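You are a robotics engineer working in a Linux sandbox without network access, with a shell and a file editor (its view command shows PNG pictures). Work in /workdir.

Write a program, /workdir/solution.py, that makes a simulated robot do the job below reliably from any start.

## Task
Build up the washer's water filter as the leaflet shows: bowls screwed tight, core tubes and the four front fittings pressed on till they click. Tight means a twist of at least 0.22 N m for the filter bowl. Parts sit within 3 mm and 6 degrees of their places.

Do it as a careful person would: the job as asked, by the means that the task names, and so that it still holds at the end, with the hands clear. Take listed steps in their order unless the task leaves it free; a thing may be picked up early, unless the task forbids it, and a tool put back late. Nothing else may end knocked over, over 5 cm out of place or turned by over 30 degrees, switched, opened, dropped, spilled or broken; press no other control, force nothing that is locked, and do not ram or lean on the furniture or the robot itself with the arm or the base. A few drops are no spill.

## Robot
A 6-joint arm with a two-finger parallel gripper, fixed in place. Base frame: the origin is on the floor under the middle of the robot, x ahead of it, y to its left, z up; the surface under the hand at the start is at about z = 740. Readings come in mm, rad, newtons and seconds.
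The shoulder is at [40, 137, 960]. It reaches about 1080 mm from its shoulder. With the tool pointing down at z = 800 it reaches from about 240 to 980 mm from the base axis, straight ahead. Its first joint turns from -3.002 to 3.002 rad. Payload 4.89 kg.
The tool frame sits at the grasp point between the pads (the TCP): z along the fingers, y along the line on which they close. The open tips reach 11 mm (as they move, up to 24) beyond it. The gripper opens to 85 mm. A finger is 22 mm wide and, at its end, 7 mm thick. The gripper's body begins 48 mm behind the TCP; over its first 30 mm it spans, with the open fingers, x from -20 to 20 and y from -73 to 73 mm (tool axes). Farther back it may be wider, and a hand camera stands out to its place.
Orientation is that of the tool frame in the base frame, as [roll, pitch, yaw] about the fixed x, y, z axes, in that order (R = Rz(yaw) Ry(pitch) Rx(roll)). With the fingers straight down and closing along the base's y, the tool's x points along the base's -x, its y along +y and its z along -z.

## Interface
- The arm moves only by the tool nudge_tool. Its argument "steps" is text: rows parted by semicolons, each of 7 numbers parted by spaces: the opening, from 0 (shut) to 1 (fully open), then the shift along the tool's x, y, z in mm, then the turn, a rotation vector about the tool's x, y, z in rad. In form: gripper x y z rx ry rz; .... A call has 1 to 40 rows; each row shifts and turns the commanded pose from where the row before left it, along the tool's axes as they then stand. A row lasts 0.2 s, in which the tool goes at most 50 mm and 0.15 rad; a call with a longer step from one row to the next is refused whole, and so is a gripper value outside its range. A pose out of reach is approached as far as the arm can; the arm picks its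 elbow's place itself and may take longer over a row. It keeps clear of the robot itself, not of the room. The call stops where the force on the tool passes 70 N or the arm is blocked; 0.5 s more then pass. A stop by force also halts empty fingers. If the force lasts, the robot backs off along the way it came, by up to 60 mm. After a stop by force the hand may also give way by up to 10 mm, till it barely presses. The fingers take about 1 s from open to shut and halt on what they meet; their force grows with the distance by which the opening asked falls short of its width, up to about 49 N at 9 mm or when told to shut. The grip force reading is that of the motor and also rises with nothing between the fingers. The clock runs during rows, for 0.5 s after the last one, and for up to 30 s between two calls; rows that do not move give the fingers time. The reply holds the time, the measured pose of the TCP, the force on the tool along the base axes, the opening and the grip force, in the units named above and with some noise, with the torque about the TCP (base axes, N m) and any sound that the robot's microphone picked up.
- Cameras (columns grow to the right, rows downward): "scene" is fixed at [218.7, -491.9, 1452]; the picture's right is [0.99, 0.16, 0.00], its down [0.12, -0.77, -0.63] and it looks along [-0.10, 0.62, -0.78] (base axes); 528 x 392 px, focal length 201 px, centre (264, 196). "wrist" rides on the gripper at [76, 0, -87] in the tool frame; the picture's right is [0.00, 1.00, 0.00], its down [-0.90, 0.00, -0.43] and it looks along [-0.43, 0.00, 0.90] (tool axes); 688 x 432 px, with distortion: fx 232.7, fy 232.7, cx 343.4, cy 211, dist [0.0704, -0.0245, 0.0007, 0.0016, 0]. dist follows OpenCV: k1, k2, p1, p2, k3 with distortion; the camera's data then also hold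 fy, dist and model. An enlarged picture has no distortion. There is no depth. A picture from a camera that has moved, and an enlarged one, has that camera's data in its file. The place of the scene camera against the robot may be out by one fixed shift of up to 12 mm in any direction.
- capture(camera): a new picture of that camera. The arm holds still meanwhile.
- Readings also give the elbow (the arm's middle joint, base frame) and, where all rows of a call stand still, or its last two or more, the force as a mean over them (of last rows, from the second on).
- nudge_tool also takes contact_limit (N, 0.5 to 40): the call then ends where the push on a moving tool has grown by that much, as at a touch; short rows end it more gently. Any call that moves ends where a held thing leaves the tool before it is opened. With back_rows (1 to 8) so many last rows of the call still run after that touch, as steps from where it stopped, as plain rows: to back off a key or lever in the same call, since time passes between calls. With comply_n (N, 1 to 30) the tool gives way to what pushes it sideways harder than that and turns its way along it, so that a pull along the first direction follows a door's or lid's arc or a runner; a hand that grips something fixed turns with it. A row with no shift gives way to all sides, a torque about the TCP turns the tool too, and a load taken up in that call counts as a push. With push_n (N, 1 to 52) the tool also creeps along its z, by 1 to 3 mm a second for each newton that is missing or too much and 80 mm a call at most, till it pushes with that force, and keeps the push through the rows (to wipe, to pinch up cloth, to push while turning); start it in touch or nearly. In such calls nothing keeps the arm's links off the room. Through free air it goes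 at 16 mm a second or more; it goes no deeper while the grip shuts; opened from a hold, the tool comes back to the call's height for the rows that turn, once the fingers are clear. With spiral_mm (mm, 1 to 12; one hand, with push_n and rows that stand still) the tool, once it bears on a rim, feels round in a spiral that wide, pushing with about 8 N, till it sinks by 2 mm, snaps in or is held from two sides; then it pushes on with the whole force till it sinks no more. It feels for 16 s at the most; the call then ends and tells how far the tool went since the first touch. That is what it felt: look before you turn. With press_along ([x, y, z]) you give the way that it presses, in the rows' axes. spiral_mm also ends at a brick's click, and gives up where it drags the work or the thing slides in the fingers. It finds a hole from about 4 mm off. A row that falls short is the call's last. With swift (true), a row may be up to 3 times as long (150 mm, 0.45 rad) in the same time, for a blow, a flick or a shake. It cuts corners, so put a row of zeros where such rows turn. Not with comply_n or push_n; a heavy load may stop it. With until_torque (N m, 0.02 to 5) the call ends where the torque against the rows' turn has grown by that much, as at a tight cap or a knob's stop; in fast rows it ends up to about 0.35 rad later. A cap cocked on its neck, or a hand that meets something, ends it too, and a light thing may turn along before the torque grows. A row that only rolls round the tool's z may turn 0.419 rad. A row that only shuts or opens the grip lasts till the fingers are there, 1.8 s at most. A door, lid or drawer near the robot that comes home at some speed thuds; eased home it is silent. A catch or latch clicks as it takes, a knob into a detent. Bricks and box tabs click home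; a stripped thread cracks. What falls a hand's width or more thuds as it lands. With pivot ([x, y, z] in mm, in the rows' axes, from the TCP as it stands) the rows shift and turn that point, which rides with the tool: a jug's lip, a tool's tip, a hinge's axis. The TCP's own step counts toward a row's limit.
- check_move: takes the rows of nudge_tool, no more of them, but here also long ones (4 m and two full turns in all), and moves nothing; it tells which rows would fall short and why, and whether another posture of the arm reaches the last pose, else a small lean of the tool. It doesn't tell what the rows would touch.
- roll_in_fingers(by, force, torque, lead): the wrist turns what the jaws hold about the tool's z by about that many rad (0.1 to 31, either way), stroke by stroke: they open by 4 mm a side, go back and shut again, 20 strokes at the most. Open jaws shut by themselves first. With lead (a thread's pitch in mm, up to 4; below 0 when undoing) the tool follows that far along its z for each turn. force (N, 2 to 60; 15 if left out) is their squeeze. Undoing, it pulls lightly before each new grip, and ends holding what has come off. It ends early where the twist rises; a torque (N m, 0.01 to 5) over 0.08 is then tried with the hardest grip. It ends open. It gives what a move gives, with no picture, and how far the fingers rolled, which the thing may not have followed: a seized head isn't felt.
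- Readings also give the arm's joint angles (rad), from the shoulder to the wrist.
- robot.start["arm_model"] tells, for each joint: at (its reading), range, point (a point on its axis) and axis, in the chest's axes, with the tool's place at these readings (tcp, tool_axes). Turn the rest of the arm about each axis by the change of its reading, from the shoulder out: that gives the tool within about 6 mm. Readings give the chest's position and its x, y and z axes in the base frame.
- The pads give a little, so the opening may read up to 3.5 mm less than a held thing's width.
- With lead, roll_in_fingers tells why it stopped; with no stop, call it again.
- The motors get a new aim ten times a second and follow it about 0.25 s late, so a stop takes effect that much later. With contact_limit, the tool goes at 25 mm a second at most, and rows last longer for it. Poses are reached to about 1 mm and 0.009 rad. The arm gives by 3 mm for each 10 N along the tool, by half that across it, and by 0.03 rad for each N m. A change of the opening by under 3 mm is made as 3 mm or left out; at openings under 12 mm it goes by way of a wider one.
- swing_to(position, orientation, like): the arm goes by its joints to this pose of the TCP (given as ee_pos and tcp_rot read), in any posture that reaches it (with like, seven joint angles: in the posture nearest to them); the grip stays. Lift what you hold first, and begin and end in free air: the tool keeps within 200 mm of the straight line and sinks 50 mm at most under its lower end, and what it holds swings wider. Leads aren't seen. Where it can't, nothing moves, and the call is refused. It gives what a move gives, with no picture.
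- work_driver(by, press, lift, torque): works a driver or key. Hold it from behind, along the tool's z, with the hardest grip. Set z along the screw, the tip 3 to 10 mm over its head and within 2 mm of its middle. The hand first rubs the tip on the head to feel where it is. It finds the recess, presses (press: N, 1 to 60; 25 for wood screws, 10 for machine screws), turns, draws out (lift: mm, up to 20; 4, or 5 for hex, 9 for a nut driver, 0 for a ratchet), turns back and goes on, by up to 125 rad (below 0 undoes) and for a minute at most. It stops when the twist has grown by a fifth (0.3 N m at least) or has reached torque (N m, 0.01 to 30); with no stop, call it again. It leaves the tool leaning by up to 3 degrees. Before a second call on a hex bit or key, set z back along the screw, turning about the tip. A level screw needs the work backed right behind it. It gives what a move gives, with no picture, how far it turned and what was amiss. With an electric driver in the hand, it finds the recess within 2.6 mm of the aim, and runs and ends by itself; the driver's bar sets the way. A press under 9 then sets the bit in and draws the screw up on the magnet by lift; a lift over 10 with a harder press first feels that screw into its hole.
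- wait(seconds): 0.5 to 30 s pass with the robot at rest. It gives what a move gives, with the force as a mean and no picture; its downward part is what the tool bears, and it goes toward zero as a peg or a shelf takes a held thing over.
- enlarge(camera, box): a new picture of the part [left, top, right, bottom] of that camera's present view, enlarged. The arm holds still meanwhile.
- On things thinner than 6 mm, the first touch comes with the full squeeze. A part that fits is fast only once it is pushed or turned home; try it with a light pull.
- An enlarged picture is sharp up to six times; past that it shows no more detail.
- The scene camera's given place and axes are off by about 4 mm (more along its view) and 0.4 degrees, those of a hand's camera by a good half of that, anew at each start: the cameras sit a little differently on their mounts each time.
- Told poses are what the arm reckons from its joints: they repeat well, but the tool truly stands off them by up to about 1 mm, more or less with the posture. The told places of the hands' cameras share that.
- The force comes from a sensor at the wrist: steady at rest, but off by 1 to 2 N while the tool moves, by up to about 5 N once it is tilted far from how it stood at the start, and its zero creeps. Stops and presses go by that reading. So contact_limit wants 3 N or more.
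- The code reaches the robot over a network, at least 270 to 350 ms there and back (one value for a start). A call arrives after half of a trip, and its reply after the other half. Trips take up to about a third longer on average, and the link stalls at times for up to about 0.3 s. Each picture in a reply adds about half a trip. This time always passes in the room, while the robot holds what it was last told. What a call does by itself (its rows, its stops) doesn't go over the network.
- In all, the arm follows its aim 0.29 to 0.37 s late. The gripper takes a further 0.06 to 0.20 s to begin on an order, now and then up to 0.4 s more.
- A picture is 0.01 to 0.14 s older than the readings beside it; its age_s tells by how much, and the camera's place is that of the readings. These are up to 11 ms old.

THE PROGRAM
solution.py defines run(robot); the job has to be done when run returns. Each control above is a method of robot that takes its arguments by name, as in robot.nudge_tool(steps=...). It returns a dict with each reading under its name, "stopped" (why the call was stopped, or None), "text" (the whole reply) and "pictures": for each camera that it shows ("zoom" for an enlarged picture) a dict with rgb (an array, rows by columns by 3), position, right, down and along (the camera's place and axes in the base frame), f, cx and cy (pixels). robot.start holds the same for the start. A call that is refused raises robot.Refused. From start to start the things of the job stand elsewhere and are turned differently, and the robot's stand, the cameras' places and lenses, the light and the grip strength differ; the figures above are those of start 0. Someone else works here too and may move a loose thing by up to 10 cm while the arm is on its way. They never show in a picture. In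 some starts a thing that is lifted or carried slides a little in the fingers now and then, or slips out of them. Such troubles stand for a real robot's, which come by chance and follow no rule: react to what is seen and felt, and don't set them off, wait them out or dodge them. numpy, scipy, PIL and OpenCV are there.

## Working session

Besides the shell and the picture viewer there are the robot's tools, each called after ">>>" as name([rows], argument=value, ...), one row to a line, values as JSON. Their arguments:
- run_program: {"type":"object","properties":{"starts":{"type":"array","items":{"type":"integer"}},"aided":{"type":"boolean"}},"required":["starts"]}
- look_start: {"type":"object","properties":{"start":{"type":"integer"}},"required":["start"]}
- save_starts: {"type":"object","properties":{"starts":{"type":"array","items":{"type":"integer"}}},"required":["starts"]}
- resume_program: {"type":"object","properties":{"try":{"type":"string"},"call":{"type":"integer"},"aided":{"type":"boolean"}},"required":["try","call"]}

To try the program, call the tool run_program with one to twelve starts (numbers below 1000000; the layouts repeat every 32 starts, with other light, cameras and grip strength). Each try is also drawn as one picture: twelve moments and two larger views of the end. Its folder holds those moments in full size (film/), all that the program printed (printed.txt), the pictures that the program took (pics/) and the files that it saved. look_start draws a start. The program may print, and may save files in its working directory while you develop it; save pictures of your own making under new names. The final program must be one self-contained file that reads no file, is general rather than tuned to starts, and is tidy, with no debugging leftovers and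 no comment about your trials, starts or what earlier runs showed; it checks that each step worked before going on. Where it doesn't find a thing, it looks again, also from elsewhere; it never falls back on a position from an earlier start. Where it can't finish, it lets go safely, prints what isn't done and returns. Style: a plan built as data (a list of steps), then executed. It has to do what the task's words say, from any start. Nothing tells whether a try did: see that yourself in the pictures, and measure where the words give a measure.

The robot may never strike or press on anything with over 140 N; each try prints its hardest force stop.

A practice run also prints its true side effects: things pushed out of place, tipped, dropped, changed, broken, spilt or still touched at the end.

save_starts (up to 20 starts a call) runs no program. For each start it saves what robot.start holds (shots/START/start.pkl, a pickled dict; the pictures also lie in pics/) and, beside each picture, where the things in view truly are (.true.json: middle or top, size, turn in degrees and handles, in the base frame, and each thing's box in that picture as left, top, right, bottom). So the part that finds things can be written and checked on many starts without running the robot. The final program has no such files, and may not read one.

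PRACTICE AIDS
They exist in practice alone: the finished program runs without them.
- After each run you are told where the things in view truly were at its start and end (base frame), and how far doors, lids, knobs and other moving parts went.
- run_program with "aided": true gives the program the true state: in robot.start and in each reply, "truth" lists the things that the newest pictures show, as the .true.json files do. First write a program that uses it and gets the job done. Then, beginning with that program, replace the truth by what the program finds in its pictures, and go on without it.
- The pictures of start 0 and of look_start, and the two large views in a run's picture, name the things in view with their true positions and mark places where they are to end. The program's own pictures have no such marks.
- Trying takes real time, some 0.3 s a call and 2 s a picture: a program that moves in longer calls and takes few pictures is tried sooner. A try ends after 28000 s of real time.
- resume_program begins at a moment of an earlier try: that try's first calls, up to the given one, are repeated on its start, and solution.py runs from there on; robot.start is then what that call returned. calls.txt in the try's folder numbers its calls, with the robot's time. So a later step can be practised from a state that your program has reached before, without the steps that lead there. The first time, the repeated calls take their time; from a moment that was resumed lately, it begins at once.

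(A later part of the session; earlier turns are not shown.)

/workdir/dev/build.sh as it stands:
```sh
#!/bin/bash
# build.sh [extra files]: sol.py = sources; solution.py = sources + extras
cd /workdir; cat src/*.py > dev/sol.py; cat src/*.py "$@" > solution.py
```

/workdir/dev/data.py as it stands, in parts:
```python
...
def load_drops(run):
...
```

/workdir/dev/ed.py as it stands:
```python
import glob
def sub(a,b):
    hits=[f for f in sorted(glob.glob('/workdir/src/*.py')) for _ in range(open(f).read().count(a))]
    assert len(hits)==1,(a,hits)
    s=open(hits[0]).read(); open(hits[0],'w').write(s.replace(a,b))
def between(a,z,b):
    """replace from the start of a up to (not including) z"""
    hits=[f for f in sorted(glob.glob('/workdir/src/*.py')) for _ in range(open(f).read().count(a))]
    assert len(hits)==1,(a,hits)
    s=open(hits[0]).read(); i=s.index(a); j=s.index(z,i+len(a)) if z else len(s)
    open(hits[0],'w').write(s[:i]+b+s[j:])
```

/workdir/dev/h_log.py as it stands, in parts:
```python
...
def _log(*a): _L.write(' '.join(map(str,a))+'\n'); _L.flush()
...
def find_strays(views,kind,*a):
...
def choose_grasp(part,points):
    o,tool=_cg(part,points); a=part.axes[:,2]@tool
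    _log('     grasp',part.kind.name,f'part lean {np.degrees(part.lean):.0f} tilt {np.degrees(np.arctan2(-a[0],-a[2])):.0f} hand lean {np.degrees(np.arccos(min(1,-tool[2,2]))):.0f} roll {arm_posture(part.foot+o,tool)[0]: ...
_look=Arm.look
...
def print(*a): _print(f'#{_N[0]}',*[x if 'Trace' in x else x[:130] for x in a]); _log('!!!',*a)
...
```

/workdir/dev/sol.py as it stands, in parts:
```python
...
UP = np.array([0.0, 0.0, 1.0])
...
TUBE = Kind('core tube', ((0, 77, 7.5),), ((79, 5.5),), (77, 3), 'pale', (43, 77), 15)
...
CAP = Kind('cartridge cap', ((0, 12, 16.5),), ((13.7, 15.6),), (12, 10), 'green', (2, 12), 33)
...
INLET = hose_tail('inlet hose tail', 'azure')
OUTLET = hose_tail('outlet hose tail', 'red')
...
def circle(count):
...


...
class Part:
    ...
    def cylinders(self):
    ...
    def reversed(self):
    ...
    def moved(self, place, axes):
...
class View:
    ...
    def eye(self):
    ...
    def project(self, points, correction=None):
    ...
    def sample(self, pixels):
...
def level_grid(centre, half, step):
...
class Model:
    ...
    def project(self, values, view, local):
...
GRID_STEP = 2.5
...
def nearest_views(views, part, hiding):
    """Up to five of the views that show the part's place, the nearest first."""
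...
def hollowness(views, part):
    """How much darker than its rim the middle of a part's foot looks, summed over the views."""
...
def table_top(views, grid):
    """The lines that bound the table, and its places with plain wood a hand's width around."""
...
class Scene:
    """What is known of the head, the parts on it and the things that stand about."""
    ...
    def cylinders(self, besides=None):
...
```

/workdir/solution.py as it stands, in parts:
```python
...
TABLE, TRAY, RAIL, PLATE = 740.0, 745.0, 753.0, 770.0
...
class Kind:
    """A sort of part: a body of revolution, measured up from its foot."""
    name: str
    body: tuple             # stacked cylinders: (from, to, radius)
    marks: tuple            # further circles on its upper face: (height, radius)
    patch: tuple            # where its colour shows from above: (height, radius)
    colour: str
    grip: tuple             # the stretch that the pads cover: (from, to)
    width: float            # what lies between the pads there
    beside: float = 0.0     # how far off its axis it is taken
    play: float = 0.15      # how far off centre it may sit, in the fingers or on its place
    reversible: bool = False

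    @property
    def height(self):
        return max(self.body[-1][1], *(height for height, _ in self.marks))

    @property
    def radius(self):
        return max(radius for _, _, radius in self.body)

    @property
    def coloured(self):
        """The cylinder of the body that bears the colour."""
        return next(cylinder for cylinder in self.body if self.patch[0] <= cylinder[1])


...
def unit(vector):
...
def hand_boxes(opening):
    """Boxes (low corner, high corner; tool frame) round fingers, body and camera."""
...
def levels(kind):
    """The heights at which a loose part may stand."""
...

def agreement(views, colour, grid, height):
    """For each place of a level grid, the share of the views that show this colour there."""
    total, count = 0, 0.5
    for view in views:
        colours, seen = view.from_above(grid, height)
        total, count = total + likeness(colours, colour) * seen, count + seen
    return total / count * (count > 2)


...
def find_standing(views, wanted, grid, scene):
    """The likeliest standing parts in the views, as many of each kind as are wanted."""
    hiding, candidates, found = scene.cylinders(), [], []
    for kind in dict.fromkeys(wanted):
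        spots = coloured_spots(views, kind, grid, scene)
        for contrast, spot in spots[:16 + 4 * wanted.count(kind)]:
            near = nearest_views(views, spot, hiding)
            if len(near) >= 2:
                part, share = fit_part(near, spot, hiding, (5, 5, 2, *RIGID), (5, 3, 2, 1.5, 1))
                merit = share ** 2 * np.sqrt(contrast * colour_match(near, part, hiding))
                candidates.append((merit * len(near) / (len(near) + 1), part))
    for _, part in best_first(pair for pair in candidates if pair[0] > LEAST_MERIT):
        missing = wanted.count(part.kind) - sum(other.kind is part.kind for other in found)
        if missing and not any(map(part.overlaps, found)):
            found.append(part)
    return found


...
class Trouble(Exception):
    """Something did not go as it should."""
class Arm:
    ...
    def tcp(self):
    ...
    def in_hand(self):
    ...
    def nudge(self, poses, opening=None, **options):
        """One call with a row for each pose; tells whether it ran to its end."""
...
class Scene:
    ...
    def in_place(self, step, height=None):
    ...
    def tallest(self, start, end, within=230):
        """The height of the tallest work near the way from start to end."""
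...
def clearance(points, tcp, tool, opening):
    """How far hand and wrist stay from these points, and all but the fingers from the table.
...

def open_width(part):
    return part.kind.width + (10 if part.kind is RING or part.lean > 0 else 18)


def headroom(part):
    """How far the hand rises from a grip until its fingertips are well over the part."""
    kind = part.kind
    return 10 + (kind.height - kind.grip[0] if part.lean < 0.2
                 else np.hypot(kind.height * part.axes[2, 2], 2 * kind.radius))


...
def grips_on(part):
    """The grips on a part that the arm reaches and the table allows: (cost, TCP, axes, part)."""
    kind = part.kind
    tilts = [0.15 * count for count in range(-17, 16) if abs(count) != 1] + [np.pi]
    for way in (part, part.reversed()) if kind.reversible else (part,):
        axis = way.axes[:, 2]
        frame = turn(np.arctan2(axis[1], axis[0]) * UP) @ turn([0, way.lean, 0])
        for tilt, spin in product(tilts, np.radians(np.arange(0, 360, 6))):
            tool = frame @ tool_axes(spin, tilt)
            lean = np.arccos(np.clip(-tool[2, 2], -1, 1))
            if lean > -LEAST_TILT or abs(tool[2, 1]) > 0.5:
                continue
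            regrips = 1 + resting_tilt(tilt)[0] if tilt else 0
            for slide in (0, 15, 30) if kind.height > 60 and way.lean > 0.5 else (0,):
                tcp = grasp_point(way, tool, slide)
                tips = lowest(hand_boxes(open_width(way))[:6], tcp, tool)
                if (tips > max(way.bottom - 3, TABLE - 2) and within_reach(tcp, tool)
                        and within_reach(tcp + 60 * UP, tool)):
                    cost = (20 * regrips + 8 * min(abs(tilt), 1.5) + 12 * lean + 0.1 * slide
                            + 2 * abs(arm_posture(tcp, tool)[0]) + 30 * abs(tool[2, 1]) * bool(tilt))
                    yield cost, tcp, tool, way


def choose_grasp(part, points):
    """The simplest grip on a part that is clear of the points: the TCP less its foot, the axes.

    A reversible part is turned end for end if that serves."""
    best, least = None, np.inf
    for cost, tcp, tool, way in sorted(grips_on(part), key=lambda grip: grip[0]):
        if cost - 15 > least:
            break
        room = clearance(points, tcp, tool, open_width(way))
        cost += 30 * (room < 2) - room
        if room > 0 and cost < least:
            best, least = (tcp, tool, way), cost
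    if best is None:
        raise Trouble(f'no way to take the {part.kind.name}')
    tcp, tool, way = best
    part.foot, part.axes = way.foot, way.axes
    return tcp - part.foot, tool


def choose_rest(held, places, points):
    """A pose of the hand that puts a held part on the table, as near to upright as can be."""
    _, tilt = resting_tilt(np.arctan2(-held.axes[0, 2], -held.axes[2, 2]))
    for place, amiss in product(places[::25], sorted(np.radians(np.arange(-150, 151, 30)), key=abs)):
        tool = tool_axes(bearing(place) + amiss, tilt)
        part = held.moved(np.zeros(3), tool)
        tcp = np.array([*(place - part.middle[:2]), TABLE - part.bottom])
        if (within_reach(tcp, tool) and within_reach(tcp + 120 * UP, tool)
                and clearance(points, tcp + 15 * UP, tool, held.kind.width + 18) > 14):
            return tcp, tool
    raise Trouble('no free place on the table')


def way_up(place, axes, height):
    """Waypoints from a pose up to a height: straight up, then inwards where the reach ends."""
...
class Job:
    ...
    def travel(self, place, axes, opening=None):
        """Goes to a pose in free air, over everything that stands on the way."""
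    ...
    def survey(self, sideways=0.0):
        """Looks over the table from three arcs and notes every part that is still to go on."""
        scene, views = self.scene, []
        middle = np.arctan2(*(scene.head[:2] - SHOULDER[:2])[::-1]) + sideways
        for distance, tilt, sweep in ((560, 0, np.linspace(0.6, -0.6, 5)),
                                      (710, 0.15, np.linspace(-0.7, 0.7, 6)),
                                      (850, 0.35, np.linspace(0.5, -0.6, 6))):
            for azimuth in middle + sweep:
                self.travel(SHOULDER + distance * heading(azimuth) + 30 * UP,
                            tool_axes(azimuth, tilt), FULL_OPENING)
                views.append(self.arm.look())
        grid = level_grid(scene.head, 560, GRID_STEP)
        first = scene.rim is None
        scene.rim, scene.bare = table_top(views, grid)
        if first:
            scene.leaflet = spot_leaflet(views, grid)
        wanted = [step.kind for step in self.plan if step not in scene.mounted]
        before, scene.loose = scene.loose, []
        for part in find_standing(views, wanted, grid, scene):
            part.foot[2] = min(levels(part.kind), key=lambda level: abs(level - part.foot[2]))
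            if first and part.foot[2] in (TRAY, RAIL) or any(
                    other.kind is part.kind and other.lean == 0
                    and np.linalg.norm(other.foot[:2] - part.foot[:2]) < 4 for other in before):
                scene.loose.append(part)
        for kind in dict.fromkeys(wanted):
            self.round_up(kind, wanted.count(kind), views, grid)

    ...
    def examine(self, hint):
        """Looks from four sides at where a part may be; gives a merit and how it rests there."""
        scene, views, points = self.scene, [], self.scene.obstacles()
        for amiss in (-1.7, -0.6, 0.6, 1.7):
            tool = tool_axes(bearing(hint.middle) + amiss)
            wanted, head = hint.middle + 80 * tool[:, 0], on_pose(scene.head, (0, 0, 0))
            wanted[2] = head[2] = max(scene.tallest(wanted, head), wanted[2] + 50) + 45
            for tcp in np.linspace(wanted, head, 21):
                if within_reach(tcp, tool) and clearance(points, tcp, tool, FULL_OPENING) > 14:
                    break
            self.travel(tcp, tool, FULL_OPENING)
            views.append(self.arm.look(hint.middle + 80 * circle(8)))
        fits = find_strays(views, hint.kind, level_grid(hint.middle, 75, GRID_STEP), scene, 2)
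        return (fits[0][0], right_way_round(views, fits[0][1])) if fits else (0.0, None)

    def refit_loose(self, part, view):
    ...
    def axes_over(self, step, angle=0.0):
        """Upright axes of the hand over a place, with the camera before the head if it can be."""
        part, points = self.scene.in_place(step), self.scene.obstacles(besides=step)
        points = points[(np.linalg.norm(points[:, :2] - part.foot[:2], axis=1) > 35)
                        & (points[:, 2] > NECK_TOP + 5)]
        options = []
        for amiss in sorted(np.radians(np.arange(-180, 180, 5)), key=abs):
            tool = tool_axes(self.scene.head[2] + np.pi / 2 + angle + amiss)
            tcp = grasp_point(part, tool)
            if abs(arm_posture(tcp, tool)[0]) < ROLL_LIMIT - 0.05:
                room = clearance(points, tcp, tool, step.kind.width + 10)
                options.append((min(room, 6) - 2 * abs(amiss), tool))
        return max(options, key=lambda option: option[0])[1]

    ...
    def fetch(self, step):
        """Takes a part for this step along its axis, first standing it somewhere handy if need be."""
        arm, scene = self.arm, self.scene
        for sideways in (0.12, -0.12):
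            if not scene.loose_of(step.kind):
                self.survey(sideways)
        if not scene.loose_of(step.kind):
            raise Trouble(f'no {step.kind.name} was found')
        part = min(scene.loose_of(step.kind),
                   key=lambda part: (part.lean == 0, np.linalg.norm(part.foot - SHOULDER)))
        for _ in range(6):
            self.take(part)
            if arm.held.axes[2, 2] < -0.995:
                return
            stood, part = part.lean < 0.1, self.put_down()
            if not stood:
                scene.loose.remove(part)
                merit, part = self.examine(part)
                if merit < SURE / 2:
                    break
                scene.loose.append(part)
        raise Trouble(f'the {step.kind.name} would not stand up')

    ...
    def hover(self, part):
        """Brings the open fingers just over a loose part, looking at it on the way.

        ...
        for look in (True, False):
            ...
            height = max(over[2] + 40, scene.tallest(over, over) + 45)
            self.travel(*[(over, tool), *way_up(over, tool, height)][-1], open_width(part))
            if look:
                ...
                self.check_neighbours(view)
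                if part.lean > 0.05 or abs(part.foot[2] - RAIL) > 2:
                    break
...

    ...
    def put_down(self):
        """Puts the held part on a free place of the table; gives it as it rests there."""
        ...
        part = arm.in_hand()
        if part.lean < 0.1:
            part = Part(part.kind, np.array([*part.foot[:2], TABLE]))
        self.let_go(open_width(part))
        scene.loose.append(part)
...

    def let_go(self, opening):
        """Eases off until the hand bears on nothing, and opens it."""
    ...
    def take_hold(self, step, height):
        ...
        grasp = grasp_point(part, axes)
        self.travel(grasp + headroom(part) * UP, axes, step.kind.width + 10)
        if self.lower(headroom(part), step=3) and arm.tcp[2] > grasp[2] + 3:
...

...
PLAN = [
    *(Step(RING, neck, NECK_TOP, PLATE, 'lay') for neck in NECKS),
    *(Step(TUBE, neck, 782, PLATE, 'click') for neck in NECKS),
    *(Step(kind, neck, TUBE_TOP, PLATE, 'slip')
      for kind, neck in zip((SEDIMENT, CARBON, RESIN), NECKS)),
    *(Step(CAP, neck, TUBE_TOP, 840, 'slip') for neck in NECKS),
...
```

View /tmp/v.png

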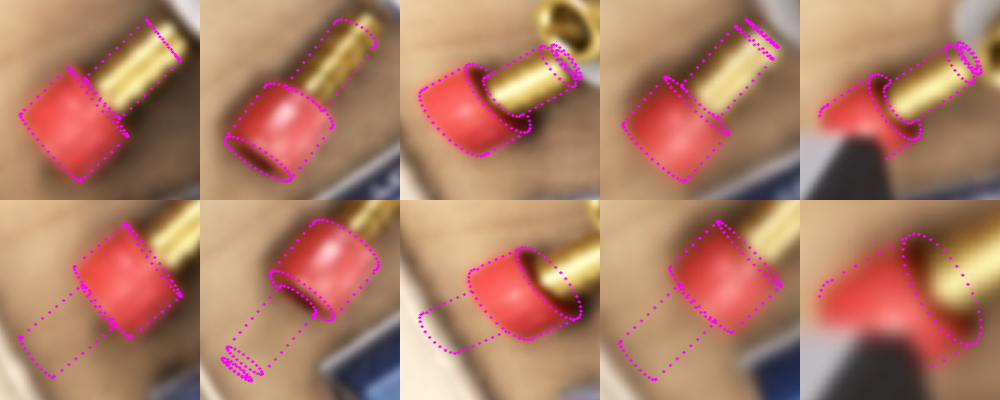

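```bash
cd /workdir/dev && python - <<'E'
from ed import *
between('''    def reversed(self):''','''    def moved(self''','''    def reversed(self):
        """The part turned end for end, its coloured cylinder staying where it is."""
        low, high, _ = self.kind.coloured
        return Part(self.kind, self.foot + (low + high) * self.axes[:, 2], self.axes * [1, -1, -1])

''')
between('''    low, high, radius = part.kind.coloured
    axis, slide''','''def hollowness''','''    low, high, _ = part.kind.coloured
    slide = max((high - low) / 5, 4) * part.axes[:, 2]
    return [part, part.reversed(), *(part.moved(way * slide, np.eye(3)) for way in (-1, 1))]


''')
between('''def right_way_round''','''def spot_leaflet''','''def shine(views, part):
    """How much the brightness varies over a part's thinnest cylinder, summed over the views."""
    low, high, radius = min(part.kind.body, key=lambda cylinder: cylinder[2])
    points = part.foot + ((low + high) / 2 * UP + radius * circle(24)) @ part.axes.T
    return sum(np.log(view.sample(view.project(points)).mean(1) + 20).std() for view in views)


def right_way_round(views, part):
    """Settles which end is a part's foot, where its outline hardly tells."""
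    ways = [part, part.reversed()]
    if part.kind.reversible:
        return min(ways, key=lambda way: way.lean)
    if part.kind in (TUBE, CAP):
        return max(ways, key=lambda way: hollowness(views, way))
    if part.kind in (INLET, OUTLET) and abs(part.axes[2, 2]) < 0.5:
        return max(ways, key=lambda way: shine(views, way))
    return part


''')
E
cd /workdir; dev/build.sh dev/h_log.py
cat > /tmp/t_g4.py <<'E'
import sys; sys.path.insert(0,'/workdir/dev')
from data import *
for s,kind,c in ((5,OUTLET,(740,218)),(1,INLET,(801,110)),(14,INLET,(560,195)),(2,OUTLET,(533,20)),(13,INLET,(846,177)),(20,INLET,(741,228)),(20,OUTLET,(786,103))):
    D=load_drops(f'032_start{s}'); views=D['survey']; sc=Scene(); sc.head=D['head']; g=level_grid(sc.head,560,GRID_STEP)
    sc.loose=list(D['known']); sc.rim,sc.bare=table_top(views,g)
    m,p=find_strays(views,kind,level_grid(c,75,2.5),sc,1)[0]; near=nearest_views(views,p,sc.cylinders())
    print(s,round(m,2),p.middle,round(np.degrees(p.lean)),shine(near,p),shine(near,p.reversed()))
for s in (1,2,5,13,14,20):
    D=load_drops(f'032_start{s}')
    for d in D['drops']:
        if d['kind'] in('core tube','cartridge cap'):
            sc=Scene(); sc.head=D['head']; sc.rim=np.array([[1,0,-2000.]]); t=time.time()
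            F=find_strays(d['views'],KN[d['kind']],level_grid(d['centre'],75,2.5),sc,2)
            if not F: print(s,d['kind'],'none'); continue
            m,p=F[0]; q=right_way_round(d['views'],p)
            print(s,d['kind'],round(m,2),q.middle-d['centre'],round(np.degrees(q.lean)),d['truth']['tilt'],round(hollowness(d['views'],q),2),round(hollowness(d['views'],q.reversed()),2),round(time.time()-t))
E
python /tmp/t_g4.py
```

```text
5 0.32 [750.92 211.37 755.89] 74 0.358305 1.5898234
1 0.36 [801.33 110.16 754.78] 101 2.4305189 0.38806957
14 0.34 [559.99 195.04 750.56] 103 0.97453874 0.08598546
2 0.45 [533.06  20.01 749.53] 101 0.99573946 0.15676385
13 0.35 [845.85 177.45 755.23] 97 1.6087893 0.40914506
20 0.43 [740.71 228.31 756.08] 88 1.2602179 0.25226736
20 0.45 [785.73 102.86 754.58] 101 1.2156911 0.52237177
1 core tube 0.65 [0.24 0.26 0.51] 94 95 0.04 -0.03 5
1 cartridge cap 0.79 [ 0.14  0.38 -0.55] 179 180 1.68 0.0 4
2 core tube 0.71 [0.24 0.43 0.5 ] 0 0 0.0 -0.66 8
5 core tube 0.63 [-0.49 -0.14 -0.73] 84 84 0.01 -0.02 10
5 cartridge cap 0.66 [ 0.39 -0.38 -0.2 ] 0 0 0.0 -0.38 8
13 core tube 0.65 [-0.41  0.43 -0.6 ] 0 0 0.0 -0.59 6
13 cartridge cap 0.76 [-0.77  1.02  0.06] 0 0 0.0 -0.38 6
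14 core tube 0.72 [0.21 0.34 0.59] 0 0 0.0 -0.66 7
14 cartridge cap 0.76 [0.48 0.38 0.47] 0 0 0.0 -0.37 4
20 core tube 0.65 [0.17 0.59 0.42] 0 0 0.0 -0.57 7
20 cartridge cap 0.64 [ 0.29  0.2  -0.41] 160 161 1.58 0.0 5
```

>>> run_program(starts=[9,10,13,28], aided=true)

```text
start 9: the program ran to its end; ended at 1960 s after 783 calls; force stops 0; side effects: none; picture: runs/033_start9/film.png
truly, at the start (base frame, mm): filter head middle [740.0, 331.0, 763.0], turned -155.0 degrees; seal ring middle [410.0, 552.0, 755.0], turned -45.0 degrees; sediment cartridge middle [686.0, 587.0, 780.0], turned -45.0 degrees; cartridge cap middle [512.0, 654.0, 752.0], turned -45.0 degrees; seal ring middle [470.0, 492.0, 755.0], turned -45.0 degrees; carbon cartridge middle [565.0, 707.0, 780.0], turned -45.0 degrees; cartridge cap middle [573.0, 594.0, 752.0], turned -45.0 degrees; seal ring middle [530.0, 431.0, 755.0], turned -45.0 degrees; resin cartridge middle [626.0, 647.0, 780.0], turned -45.0 degrees; cartridge cap middle [633.0, 534.0, 752.0], turned -45.0 degrees; core tube middle [463.0, 605.0, 784.0], turned -45.0 degrees; filter bowl middle [986.0, 266.0, 793.0], turned -45.0 degrees; core tube middle [523.0, 545.0, 784.0], turned -45.0 degrees; filter bowl middle [1046.0, 205.0, 793.0], turned -45.0 degrees; core tube middle [583.0, 485.0, 784.0], turned -45.0 degrees; filter bowl middle [1107.0, 145.0, 793.0], turned -45.0 degrees
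truly, at the end (base frame, mm): filter head middle [742.0, 329.0, 763.0], turned -157.0 degrees; seal ring middle [674.0, 270.0, 772.0], turned -158.0 degrees; sediment cartridge middle [831.0, 336.0, 805.0], turned -123.0 degrees; cartridge cap middle [674.0, 270.0, 847.0], turned -172.0 degrees; carbon cartridge middle [753.0, 303.0, 805.0], turned -155.0 degrees; cartridge cap middle [753.0, 303.0, 847.0], turned -146.0 degrees; seal ring middle [831.0, 337.0, 772.0], turned -159.0 degrees; resin cartridge middle [675.0, 269.0, 805.0], turned -149.0 degrees; cartridge cap middle [832.0, 336.0, 847.0], turned -146.0 degrees; filter bowl middle [831.0, 336.0, 822.0], turned -132.0 degrees; filter bowl middle [753.0, 303.0, 822.0], turned -129.0 degrees; filter bowl middle [675.0, 270.0, 822.0], turned -129.0 degrees; inlet hose tail middle [817.0, 407.0, 796.0], turned -113.0 degrees; outlet hose tail middle [633.0, 329.0, 796.0], turned -112.0 degrees; pressure gauge middle [757.0, 381.0, 790.0], turned 12.0 degrees; shut-off wheel middle [694.0, 355.0, 789.0], turned -118.0 degrees
#375 cartridge cap at +85 mm along the head: the cartridge cap slipped from the fingers
#783 the filter is built up

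start 10: the program ran to its end; ended at 1496 s after 665 calls; force stops 0; side effects: none; picture: runs/033_start10/film.png
truly, at the start (base frame, mm): filter head middle [700.0, 304.0, 763.0], turned -143.0 degrees; seal ring middle [410.0, 481.0, 755.0], turned -45.0 degrees; sediment cartridge middle [686.0, 516.0, 780.0], turned -45.0 degrees; cartridge cap middle [513.0, 583.0, 752.0], turned -45.0 degrees; seal ring middle [470.0, 421.0, 755.0], turned -45.0 degrees; carbon cartridge middle [566.0, 636.0, 780.0], turned -45.0 degrees; cartridge cap middle [573.0, 523.0, 752.0], turned -45.0 degrees; seal ring middle [530.0, 361.0, 755.0], turned -45.0 degrees; resin cartridge middle [626.0, 576.0, 780.0], turned -45.0 degrees; cartridge cap middle [633.0, 463.0, 752.0], turned -45.0 degrees; core tube middle [463.0, 534.0, 784.0], turned -45.0 degrees; filter bowl middle [986.0, 194.0, 793.0], turned -45.0 degrees; core tube middle [523.0, 474.0, 784.0], turned -45.0 degrees; filter bowl middle [1047.0, 134.0, 793.0], turned -45.0 degrees; core tube middle [583.0, 414.0, 784.0], turned -45.0 degrees; filter bowl middle [1107.0, 74.0, 793.0], turned -45.0 degrees
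truly, at the end (base frame, mm): filter head middle [701.0, 305.0, 763.0], turned -147.0 degrees; seal ring middle [645.0, 234.0, 772.0], turned -146.0 degrees; sediment cartridge middle [787.0, 329.0, 805.0], turned -110.0 degrees; cartridge cap middle [645.0, 234.0, 847.0], turned -140.0 degrees; carbon cartridge middle [716.0, 281.0, 805.0], turned -148.0 degrees; cartridge cap middle [787.0, 328.0, 847.0], turned -138.0 degrees; resin cartridge middle [646.0, 234.0, 805.0], turned -138.0 degrees; cartridge cap middle [716.0, 281.0, 847.0], turned -133.0 degrees; filter bowl middle [787.0, 328.0, 822.0], turned -116.0 degrees; filter bowl middle [716.0, 281.0, 822.0], turned -115.0 degrees; filter bowl middle [645.0, 234.0, 822.0], turned -95.0 degrees; inlet hose tail middle [761.0, 396.0, 796.0], turned -95.0 degrees; outlet hose tail middle [594.0, 285.0, 796.0], turned -94.0 degrees; pressure gauge middle [706.0, 359.0, 790.0], turned 42.0 degrees; shut-off wheel middle [649.0, 322.0, 789.0], turned -98.0 degrees; filter leaflet middle [938.0, 457.0, 873.0], turned -45.0 degrees
#665 the filter is built up

start 13: the program ran to its end; ended at 1589 s after 688 calls; force stops 0; side effects: none; picture: runs/033_start13/film.png
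truly, at the start (base frame, mm): filter head middle [739.0, 330.0, 763.0], turned -162.0 degrees; seal ring middle [410.0, 552.0, 755.0], turned -45.0 degrees; sediment cartridge middle [686.0, 587.0, 780.0], turned -45.0 degrees; cartridge cap middle [513.0, 654.0, 752.0], turned -45.0 degrees; seal ring middle [470.0, 491.0, 755.0], turned -45.0 degrees; carbon cartridge middle [566.0, 707.0, 780.0], turned -45.0 degrees; cartridge cap middle [573.0, 594.0, 752.0], turned -45.0 degrees; seal ring middle [530.0, 431.0, 755.0], turned -45.0 degrees; resin cartridge middle [626.0, 647.0, 780.0], turned -45.0 degrees; cartridge cap middle [633.0, 534.0, 752.0], turned -45.0 degrees; core tube middle [463.0, 604.0, 784.0], turned -45.0 degrees; filter bowl middle [986.0, 265.0, 793.0], turned -45.0 degrees; core tube middle [523.0, 544.0, 784.0], turned -45.0 degrees; filter bowl middle [1046.0, 205.0, 793.0], turned -45.0 degrees; core tube middle [583.0, 484.0, 784.0], turned -45.0 degrees; filter bowl middle [1107.0, 145.0, 793.0], turned -45.0 degrees
truly, at the end (base frame, mm): filter head middle [738.0, 328.0, 763.0], turned -159.0 degrees; seal ring middle [669.0, 272.0, 772.0], turned -160.0 degrees; sediment cartridge middle [827.0, 332.0, 805.0], turned -160.0 degrees; cartridge cap middle [669.0, 271.0, 847.0], turned -158.0 degrees; carbon cartridge middle [748.0, 302.0, 805.0], turned -159.0 degrees; cartridge cap middle [748.0, 302.0, 847.0], turned -156.0 degrees; resin cartridge middle [669.0, 271.0, 805.0], turned -153.0 degrees; cartridge cap middle [827.0, 332.0, 847.0], turned -145.0 degrees; filter bowl middle [827.0, 332.0, 822.0], turned -131.0 degrees; filter bowl middle [748.0, 302.0, 822.0], turned -133.0 degrees; filter bowl middle [669.0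, 271.0, 822.0], turned -129.0 degrees; inlet hose tail middle [816.0, 404.0, 796.0], turned -111.0 degrees; outlet hose tail middle [629.0, 332.0, 796.0], turned -114.0 degrees; pressure gauge middle [754.0, 380.0, 790.0], turned 169.0 degrees; shut-off wheel middle [691.0, 356.0, 789.0], turned -116.0 degrees; filter leaflet middle [938.0, 528.0, 873.0], turned -45.0 degrees
#668 outlet hose tail at +100 mm along the head: not home yet
#688 the filter is built up

start 28: the program ran to its end; ended at 1799 s after 761 calls; force stops 0; side effects: none; picture: runs/033_start28/film.png
truly, at the start (base frame, mm): filter head middle [724.0, 261.0, 763.0], turned 49.0 degrees; seal ring middle [410.0, 552.0, 755.0], turned -45.0 degrees; sediment cartridge middle [686.0, 587.0, 780.0], turned -45.0 degrees; cartridge cap middle [512.0, 654.0, 752.0], turned -45.0 degrees; seal ring middle [470.0, 492.0, 755.0], turned -45.0 degrees; carbon cartridge middle [565.0, 707.0, 780.0], turned -45.0 degrees; cartridge cap middle [573.0, 594.0, 752.0], turned -45.0 degrees; seal ring middle [530.0, 431.0, 755.0], turned -45.0 degrees; resin cartridge middle [626.0, 647.0, 780.0], turned -45.0 degrees; cartridge cap middle [633.0, 534.0, 752.0], turned -45.0 degrees; core tube middle [463.0, 605.0, 784.0], turned -45.0 degrees; filter bowl middle [986.0, 266.0, 793.0], turned -45.0 degrees; core tube middle [523.0, 545.0, 784.0], turned -45.0 degrees; filter bowl middle [1046.0, 205.0, 793.0], turned -45.0 degrees; core tube middle [583.0, 485.0, 784.0], turned -45.0 degrees; filter bowl middle [1107.0, 145.0, 793.0], turned -45.0 degrees
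truly, at the end (base frame, mm): filter head middle [723.0, 259.0, 763.0], turned 46.0 degrees; seal ring middle [762.0, 339.0, 772.0], turned 48.0 degrees; sediment cartridge middle [644.0, 218.0, 805.0], turned 50.0 degrees; cartridge cap middle [763.0, 340.0, 847.0], turned 48.0 degrees; carbon cartridge middle [703.0, 279.0, 805.0], turned 46.0 degrees; cartridge cap middle [703.0, 279.0, 847.0], turned 49.0 degrees; resin cartridge middle [762.0, 340.0, 805.0], turned 53.0 degrees; cartridge cap middle [644.0, 218.0, 847.0], turned 56.0 degrees; filter bowl middle [644.0, 218.0, 822.0], turned 75.0 degrees; filter bowl middle [703.0, 279.0, 822.0], turned 77.0 degrees; filter bowl middle [762.0, 340.0, 822.0], turned 76.0 degrees; inlet hose tail middle [684.0, 157.0, 796.0], turned 95.0 degrees; outlet hose tail middle [824.0, 301.0, 796.0], turned 94.0 degrees; pressure gauge middle [730.0, 205.0, 790.0], turned -20.0 degrees; shut-off wheel middle [778.0, 254.0, 789.0], turned 86.0 degrees; filter leaflet middle [938.0, 528.0, 873.0], turned -45.0 degrees
#473 filter bowl at +85 mm along the head: the filter bowl is not where it was
#761 the filter is built up
```

```bash
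cd /workdir && cat dev/seg.py; python dev/seg.py runs/033_start9 365 480 'strays|found|grasp|!!!|put_down|clasp|refit_loose|=====' | cut -c1-220; echo; python dev/seg.py runs/033_start28 460 540 'strays|found|grasp|!!!|put_down|clasp|refit_loose|=====|neighb' | cut -c1-260; echo;  python dev/seg.py runs/033_start10 0 700 'strays|found|!!!' | cut -c1-260
```

```text
import sys,re
run,a,b=sys.argv[1],int(sys.argv[2]),int(sys.argv[3]); pat=sys.argv[4] if len(sys.argv)>4 else ''
n=0; grp=[]; out=[]
def flush():
    if grp: out.append(max(grp,key=lambda l:float(re.search(r'share (\S+)',l)[1].replace('nan','0')))); grp.clear()
for l in open(f'/workdir/runs/{run}/log.txt'):
    l=l.rstrip()
    if l[:1]=='#': n=int(l[1:].split()[0])
    if not a<=n<=b: continue
    if re.search(r'fit ~?(refit_held|inspect)',l): grp.append(l); continue
    flush()
    if re.search(r's travel|<travel|^#\d+ look',l) and 'stopped' not in l: continue
    out.append(l)
flush()
for l in out:
    if re.search(pat,l): print(re.sub(r'<\S+','',re.sub(r' +',' ',l))[:230])

Traceback (most recent call last):
  File "/workdir/dev/seg.py", line 6, in <module>
    for l in open(f'/workdir/runs/{run}/log.txt'):
             ~~~~^^^^^^^^^^^^^^^^^^^^^^^^^^^^^^^^
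FileNotFoundError: [Errno 2] No such file or directory: '/workdir/runs/runs/033_start9/log.txt'
Traceback (most recent call last):
  File "/workdir/dev/seg.py", line 6, in <module>
    for l in open(f'/workdir/runs/{run}/log.txt'):
             ~~~~^^^^^^^^^^^^^^^^^^^^^^^^^^^^^^^^
FileNotFoundError: [Errno 2] No such file or directory: '/workdir/runs/runs/033_start28/log.txt'
Traceback (most recent call last):
  File "/workdir/dev/seg.py", line 6, in <module>
    for l in open(f'/workdir/runs/{run}/log.txt'):
             ~~~~^^^^^^^^^^^^^^^^^^^^^^^^^^^^^^^^
FileNotFoundError: [Errno 2] No such file or directory: '/workdir/runs/runs/033_start10/log.txt'
```

```bash
cd /workdir && python dev/seg.py 033_start9 365 500 'strays|found|grasp|!!!|put_down|clasp|refit_loose|=====|listen|left the' ; echo; python dev/seg.py 033_start28 460 560 'strays|found|grasp|!!!|put_down|clasp|refit_loose|=====|neighb' ; echo;  python dev/seg.py 033_start10 0 700 'strays|found|!!!' 
```

```text
 fit refit_loose cartridge cap [512.7 654.86 745. ] moved [ 0.08 0.06 -0. ] lean 0.0 share 0.74 col 1.00 true-est [-0.7 -0.86 0. ] tilt 0
 fit refit_loose cartridge cap [512.86 654.85 745. ] moved [ 0.15 -0.01 -0. ] lean 0.0 share 0.83 col 1.00 true-est [-0.86 -0.85 0. ] tilt 0
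 fit refit_loose cartridge cap [512.78 654.78 744.99] moved [-0.08 -0.07 -0.01] lean 0.0 share 0.87 col 1.00 true-est [-0.78 -0.78 0.01] tilt 0
#373 688s grip [513.5, 654.6, 770.1] F [-0.3, 0.7, 1.1] o 32.8
#375 694s travel [606.4, 433.2, 927.8] F [-0.7, 1.2, 0.0] o 0.0 heard: thud | stopped in row 13: the held thing left the tool; the commanded pose is now the measured one
!!! cartridge cap at +85 mm along the head: the cartridge cap slipped from the fingers
 found 8 of 8 [('shut-off', 923.0, 181.0, 745.0), ('cartridg', 584.0, 480.0, 745.0), ('outlet h', 1023.0, 81.0, 746.0), ('pressure', 932.0, -8.0, 744.0), ('inlet ho', 856.0, 113.0, 745.0), ('filter b', 1108.0, 145.0, 745.0), ('fil
 strays cartridge cap [(0.71, 584.0, 480.0, 751.0, 179), (0.71, 584.0, 480.0, 751.0, 179), (0.62, 584.0, 480.0, 751.0, 178), (0.05, 777.0, 313.0, 813.0, 94)] true-est [ 0.19 -0.17 1.29] tilt 0
 strays cartridge cap [(0.79, 584.0, 480.0, 750.0, 180), (0.78, 584.0, 480.0, 750.0, 180), (0.78, 584.0, 480.0, 750.0, 180), (0.0, 505.0, 424.0, 749.0, 10)] true-est [-0.14 -0.37 1.62] tilt 0
 strays filter bowl [(0.37, 1108.0, 145.0, 794.0, 0), (0.37, 1108.0, 145.0, 794.0, 0), (0.35, 987.0, 266.0, 794.0, 0), (0.35, 987.0, 266.0, 794.0, 0)] true-est [-0.51 -0.17 -0.75] tilt 0
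 strays filter bowl [(0.3, 1106.0, 145.0, 794.0, 0), (0.3, 1106.0, 145.0, 794.0, 0), (0.05, 1055.0, 214.0, 783.0, 70), (0.04, 1088.0, 143.0, 809.0, 4)] true-est [ 0.54 -0.1 -1.38] tilt 0
 strays filter bowl [(0.38, 1046.0, 205.0, 794.0, 0), (0.35, 986.0, 265.0, 794.0, 0), (0.35, 986.0, 265.0, 794.0, 0), (0.2, 987.0, 267.0, 794.0, 2)] true-est [-0.34 -0.26 -1.33] tilt 0
 strays filter bowl [(0.34, 987.0, 265.0, 794.0, 0), (0.34, 987.0, 265.0, 794.0, 0), (0.34, 987.0, 265.0, 794.0, 0), (0.15, 984.0, 263.0, 798.0, 5)] true-est [-0.56 0.58 -1.03] tilt 0
 strays pressure gauge [(0.44, 931.0, -9.0, 760.0, 6), (0.43, 932.0, -9.0, 760.0, 6), (0.43, 932.0, -9.0, 760.0, 6), (0.08, 765.0, 551.0, 763.0, 29)]
 strays pressure gauge [(0.44, 932.0, -8.0, 761.0, 1), (0.44, 932.0, -8.0, 761.0, 1), (0.44, 932.0, -8.0, 761.0, 1), (0.09, 928.0, -19.0, 762.0, 176)]
 strays shut-off wheel [(0.71, 923.0, 180.0, 759.0, 1), (0.71, 923.0, 180.0, 759.0, 1), (0.71, 923.0, 180.0, 759.0, 1), (0.1, 914.0, 174.0, 753.0, 72)]
 strays shut-off wheel [(0.58, 923.0, 180.0, 760.0, 0), (0.58, 923.0, 180.0, 760.0, 0), (0.58, 923.0, 180.0, 759.0, 0), (0.58, 923.0, 180.0, 759.0, 0)]
 strays inlet hose tail [(0.44, 856.0, 113.0, 768.0, 0), (0.42, 856.0, 113.0, 768.0, 0), (0.42, 856.0, 113.0, 767.0, 0), (0.0, 1023.0, 81.0, 768.0, 0)]
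 strays inlet hose tail [(0.53, 856.0, 113.0, 768.0, 0), (0.53, 856.0, 113.0, 768.0, 0), (0.52, 856.0, 113.0, 768.0, 0), (0.0, 777.0, 131.0, 763.0, 8)]
 strays outlet hose tail [(0.59, 1023.0, 81.0, 768.0, 0), (0.59, 1023.0, 81.0, 768.0, 0), (0.58, 1023.0, 81.0, 768.0, 0), (0.13, 662.0, 282.0, 752.0, 116)]
 strays outlet hose tail [(0.53, 1022.0, 81.0, 768.0, 0), (0.53, 1022.0, 81.0, 767.0, 0), (0.53, 1022.0, 81.0, 767.0, 0), (0.0, 1044.0, 3.0, 766.0, 18)]
 grasp cartridge cap part lean 0 tilt 0 hand lean 0 roll 0.0 room 15.0
 fit refit_loose cartridge cap [584.19 480.85 745.23] moved [0.05 0.49 0. ] lean 0.1 share 0.75 col 1.00 true-est [-0.19 -0.85 -0.23] tilt 0
 fit refit_loose cartridge cap [584.34 480.92 745.22] moved [ 0.16 0.07 -0.01] lean 0.1 share 0.84 col 1.00 true-est [-0.34 -0.92 -0.22] tilt 0
 fit refit_loose cartridge cap [584.36 480.77 745.22] moved [ 0.02 -0.16 -0. ] lean 0.1 share 0.88 col 1.00 true-est [-0.36 -0.77 -0.22] tilt 0
#495 1134s grip [583.7, 480.8, 770.7] F [-0.1, 0.4, 0.3] o 32.4

===== filter bowl at +85 mm along the head call 469
 grasp filter bowl part lean 0 tilt 43 hand lean 43 roll -0.1 room 15.0
 fit refit_loose filter bowl [1106.85 144.82 745.01] moved [-0.15 -0.78 0.01] lean 0.0 share 0.61 col 0.49 true-est [ 0.15 0.18 -0.01] tilt 0
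 fit refit_loose filter bowl [1106.37 145.38 745.01] moved [-0.47 0.57 -0. ] lean 0.0 share 0.21 col 0.00
!!! filter bowl at +85 mm along the head: the filter bowl is not where it was
 found 5 of 5 [('shut-off', 923.0, 181.0, 745.0), ('outlet h', 1022.0, 82.0, 745.0), ('inlet ho', 856.0, 113.0, 745.0), ('pressure', 924.0, -5.0, 743.0), ('filter b', 1042.0, 207.0, 745.0)]
 strays filter bowl [(0.35, 1042.0, 207.0, 794.0, 0), (0.35, 1042.0, 207.0, 794.0, 0), (0.07, 648.0, 149.0, 785.0, 111), (0.07, 635.0, 313.0, 776.0, 100)] true-est [-0.11 0.23 -0.9 ] tilt 0
 strays filter bowl [(0.36, 1042.0, 207.0, 794.0, 0), (0.36, 1042.0, 207.0, 794.0, 0), (0.36, 1042.0, 207.0, 794.0, 0), (0.1, 1035.0, 213.0, 797.0, 12)] true-est [-0.15 0.43 -0.88] tilt 0
 strays pressure gauge [(0.36, 923.0, -5.0, 759.0, 6), (0.35, 923.0, -5.0, 759.0, 5), (0.35, 923.0, -5.0, 759.0, 5), (0.11, 905.0, -16.0, 754.0, 60)]
 strays pressure gauge [(0.41, 922.0, -5.0, 760.0, 2), (0.4, 922.0, -5.0, 760.0, 2), (0.4, 922.0, -5.0, 760.0, 2), (0.1, 917.0, -12.0, 760.0, 159)]
 strays shut-off wheel [(0.62, 923.0, 181.0, 759.0, 2), (0.61, 923.0, 181.0, 759.0, 2), (0.61, 923.0, 181.0, 759.0, 2), (0.08, 914.0, 175.0, 752.0, 72)]
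 strays shut-off wheel [(0.54, 923.0, 180.0, 759.0, 0), (0.54, 923.0, 180.0, 759.0, 0), (0.54, 923.0, 180.0, 759.0, 1), (0.54, 923.0, 180.0, 759.0, 1)]
 strays inlet hose tail [(0.44, 856.0, 113.0, 767.0, 1), (0.43, 856.0, 113.0, 767.0, 1), (0.43, 856.0, 113.0, 767.0, 0), (0.0, 1022.0, 82.0, 768.0, 1)]
 strays inlet hose tail [(0.57, 856.0, 113.0, 767.0, 0), (0.57, 856.0, 113.0, 767.0, 0), (0.57, 856.0, 113.0, 767.0, 0), (0.0, 777.0, 131.0, 761.0, 12)]
 strays outlet hose tail [(0.53, 1022.0, 82.0, 768.0, 1), (0.53, 1022.0, 82.0, 768.0, 1), (0.52, 1022.0, 82.0, 768.0, 1), (0.2, 738.0, 338.0, 803.0, 63)]

 found 19 of 19 [('carbon c', 565.0, 635.0, 745.0), ('seal rin', 470.0, 419.0, 753.0), ('core tub', 523.0, 472.0, 745.0), ('seal rin', 530.0, 359.0, 754.0), ('shut-off', 922.0, 109.0, 745.0), ('cartridg', 512.0, 582.0, 745.0), ('c
!!! the filter is built up
```

```bash
cd /workdir/dev && python - <<'E'
from ed import *
sub('''def agreement(views''','''def stood(part):
    """The part exactly upright, on the nearest level."""
    level = min(levels(part.kind), key=lambda level: abs(level - part.foot[2]))
    return Part(part.kind, np.array([*part.foot[:2], level]))


def agreement(views''')
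sub('''            found.append(part)
    return found''','''            found.append(stood(part))
    return found''')
sub('''            part.foot[2] = min(levels(part.kind), key=lambda level: abs(level - part.foot[2]))
''','')
sub('''        return (fits[0][0], right_way_round(views, fits[0][1])) if fits else (0.0, None)
''','''        if not fits:
            return 0.0, None
        part = right_way_round(views, fits[0][1])
        standing = part.lean < 0.05 and abs(stood(part).foot[2] - part.foot[2]) < 3
        return fits[0][0], stood(part) if standing else part
''')
sub('''            stood, part = part.lean < 0.1, self.put_down()
            if not stood:''','''            was_upright, part = part.lean == 0, self.put_down()
            if not was_upright:''')
sub('''        if part.lean < 0.1:
            part = Part(part.kind, np.array([*part.foot[:2], TABLE]))
''','''        if part.lean < 0.1:
            part = stood(part)
''')
between('''def open_width(part):''','''def headroom''','')
sub('''    @property
    def coloured(self):''','''    @property
    def opening(self):
        """How wide the fingers are as they pass it."""
        return self.width + 10

    @property
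    def coloured(self):''')
sub('hand_boxes(open_width(way))','hand_boxes(kind.opening)')
sub('clearance(points, tcp, tool, open_width(way))','clearance(points, tcp, tool, part.kind.opening)')
sub('[-1], open_width(part))','[-1], part.kind.opening)')
sub('self.let_go(open_width(part))','self.let_go(part.kind.opening)')
sub('clearance(points, tcp, tool, step.kind.width + 10)','clearance(points, tcp, tool, step.kind.opening)')
sub('axes, step.kind.width + 10)','axes, step.kind.opening)')
sub('tool, held.kind.width + 18)','tool, held.kind.opening)')
sub('if part.lean > 0.05 or abs(part.foot[2] - RAIL) > 2:','if part.lean > 0 or abs(part.foot[2] - RAIL) > 2:')
E
cd /workdir; sed -i 's/open_width(part)/part.kind.opening/' dev/h_log.py; grep -n open_width src/* dev/h_log.py
cat > dev/h_inject.py <<'E'

# ---- practice only: drops chosen parts once, on the way to their places
_bring=Job.bring; _D={}
def bring(s,step):
    arm,sc=s.arm,s.scene
    if not _D:
        _D['rng']=rng=np.random.default_rng(int(sc.head[0]*1000)+SEED); _D['todo']={int(rng.choice(g)) for g in GROUPS}; _log('     drops',sorted(_D['todo']))
    i=PLAN.index(step); rng=_D['rng']
    if i in _D['todo']:
        _D['todo'].remove(i); goal=sc.in_place(step).foot
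        spot=arm.tcp+rng.uniform(.15,1.0)*(goal-arm.tcp); way=unit((goal-arm.tcp)*[1,1,0])
        spot[2]=sc.tallest(arm.aim,goal)+40+arm.tcp[2]-arm.in_hand().foot[2]
        s.travel(*way_up(spot-way*70,arm.axes,0)[-1:] and 0 or (spot-way*70,arm.axes)); w=arm.held.kind.width; arm.held=None
        d=way*rng.uniform(10,30); arm.nudge([(arm.aim+k*d,arm.axes) for k in range(1,6)],w+14)
        raise Trouble('DROPPED')
    return _bring(s,step)
Job.bring=bring
E
sed -i 's/s.travel(\*way_up(spot-way\*70,arm.axes,0)\[-1:\] and 0 or (spot-way\*70,arm.axes))/s.travel(spot-way*70,arm.axes)/' dev/h_inject.py
echo "SEED=0; GROUPS=[(0,1,2),(3,4,5),(6,7,8),(9,10,11),(12,13,14),(15,16),(17,18)]" > /tmp/p.py; dev/build.sh dev/h_log.py dev/h_inject.py /tmp/p.py; python -c "import ast;ast.parse(open('/workdir/solution.py').read())"
```

```text
(no output)
```

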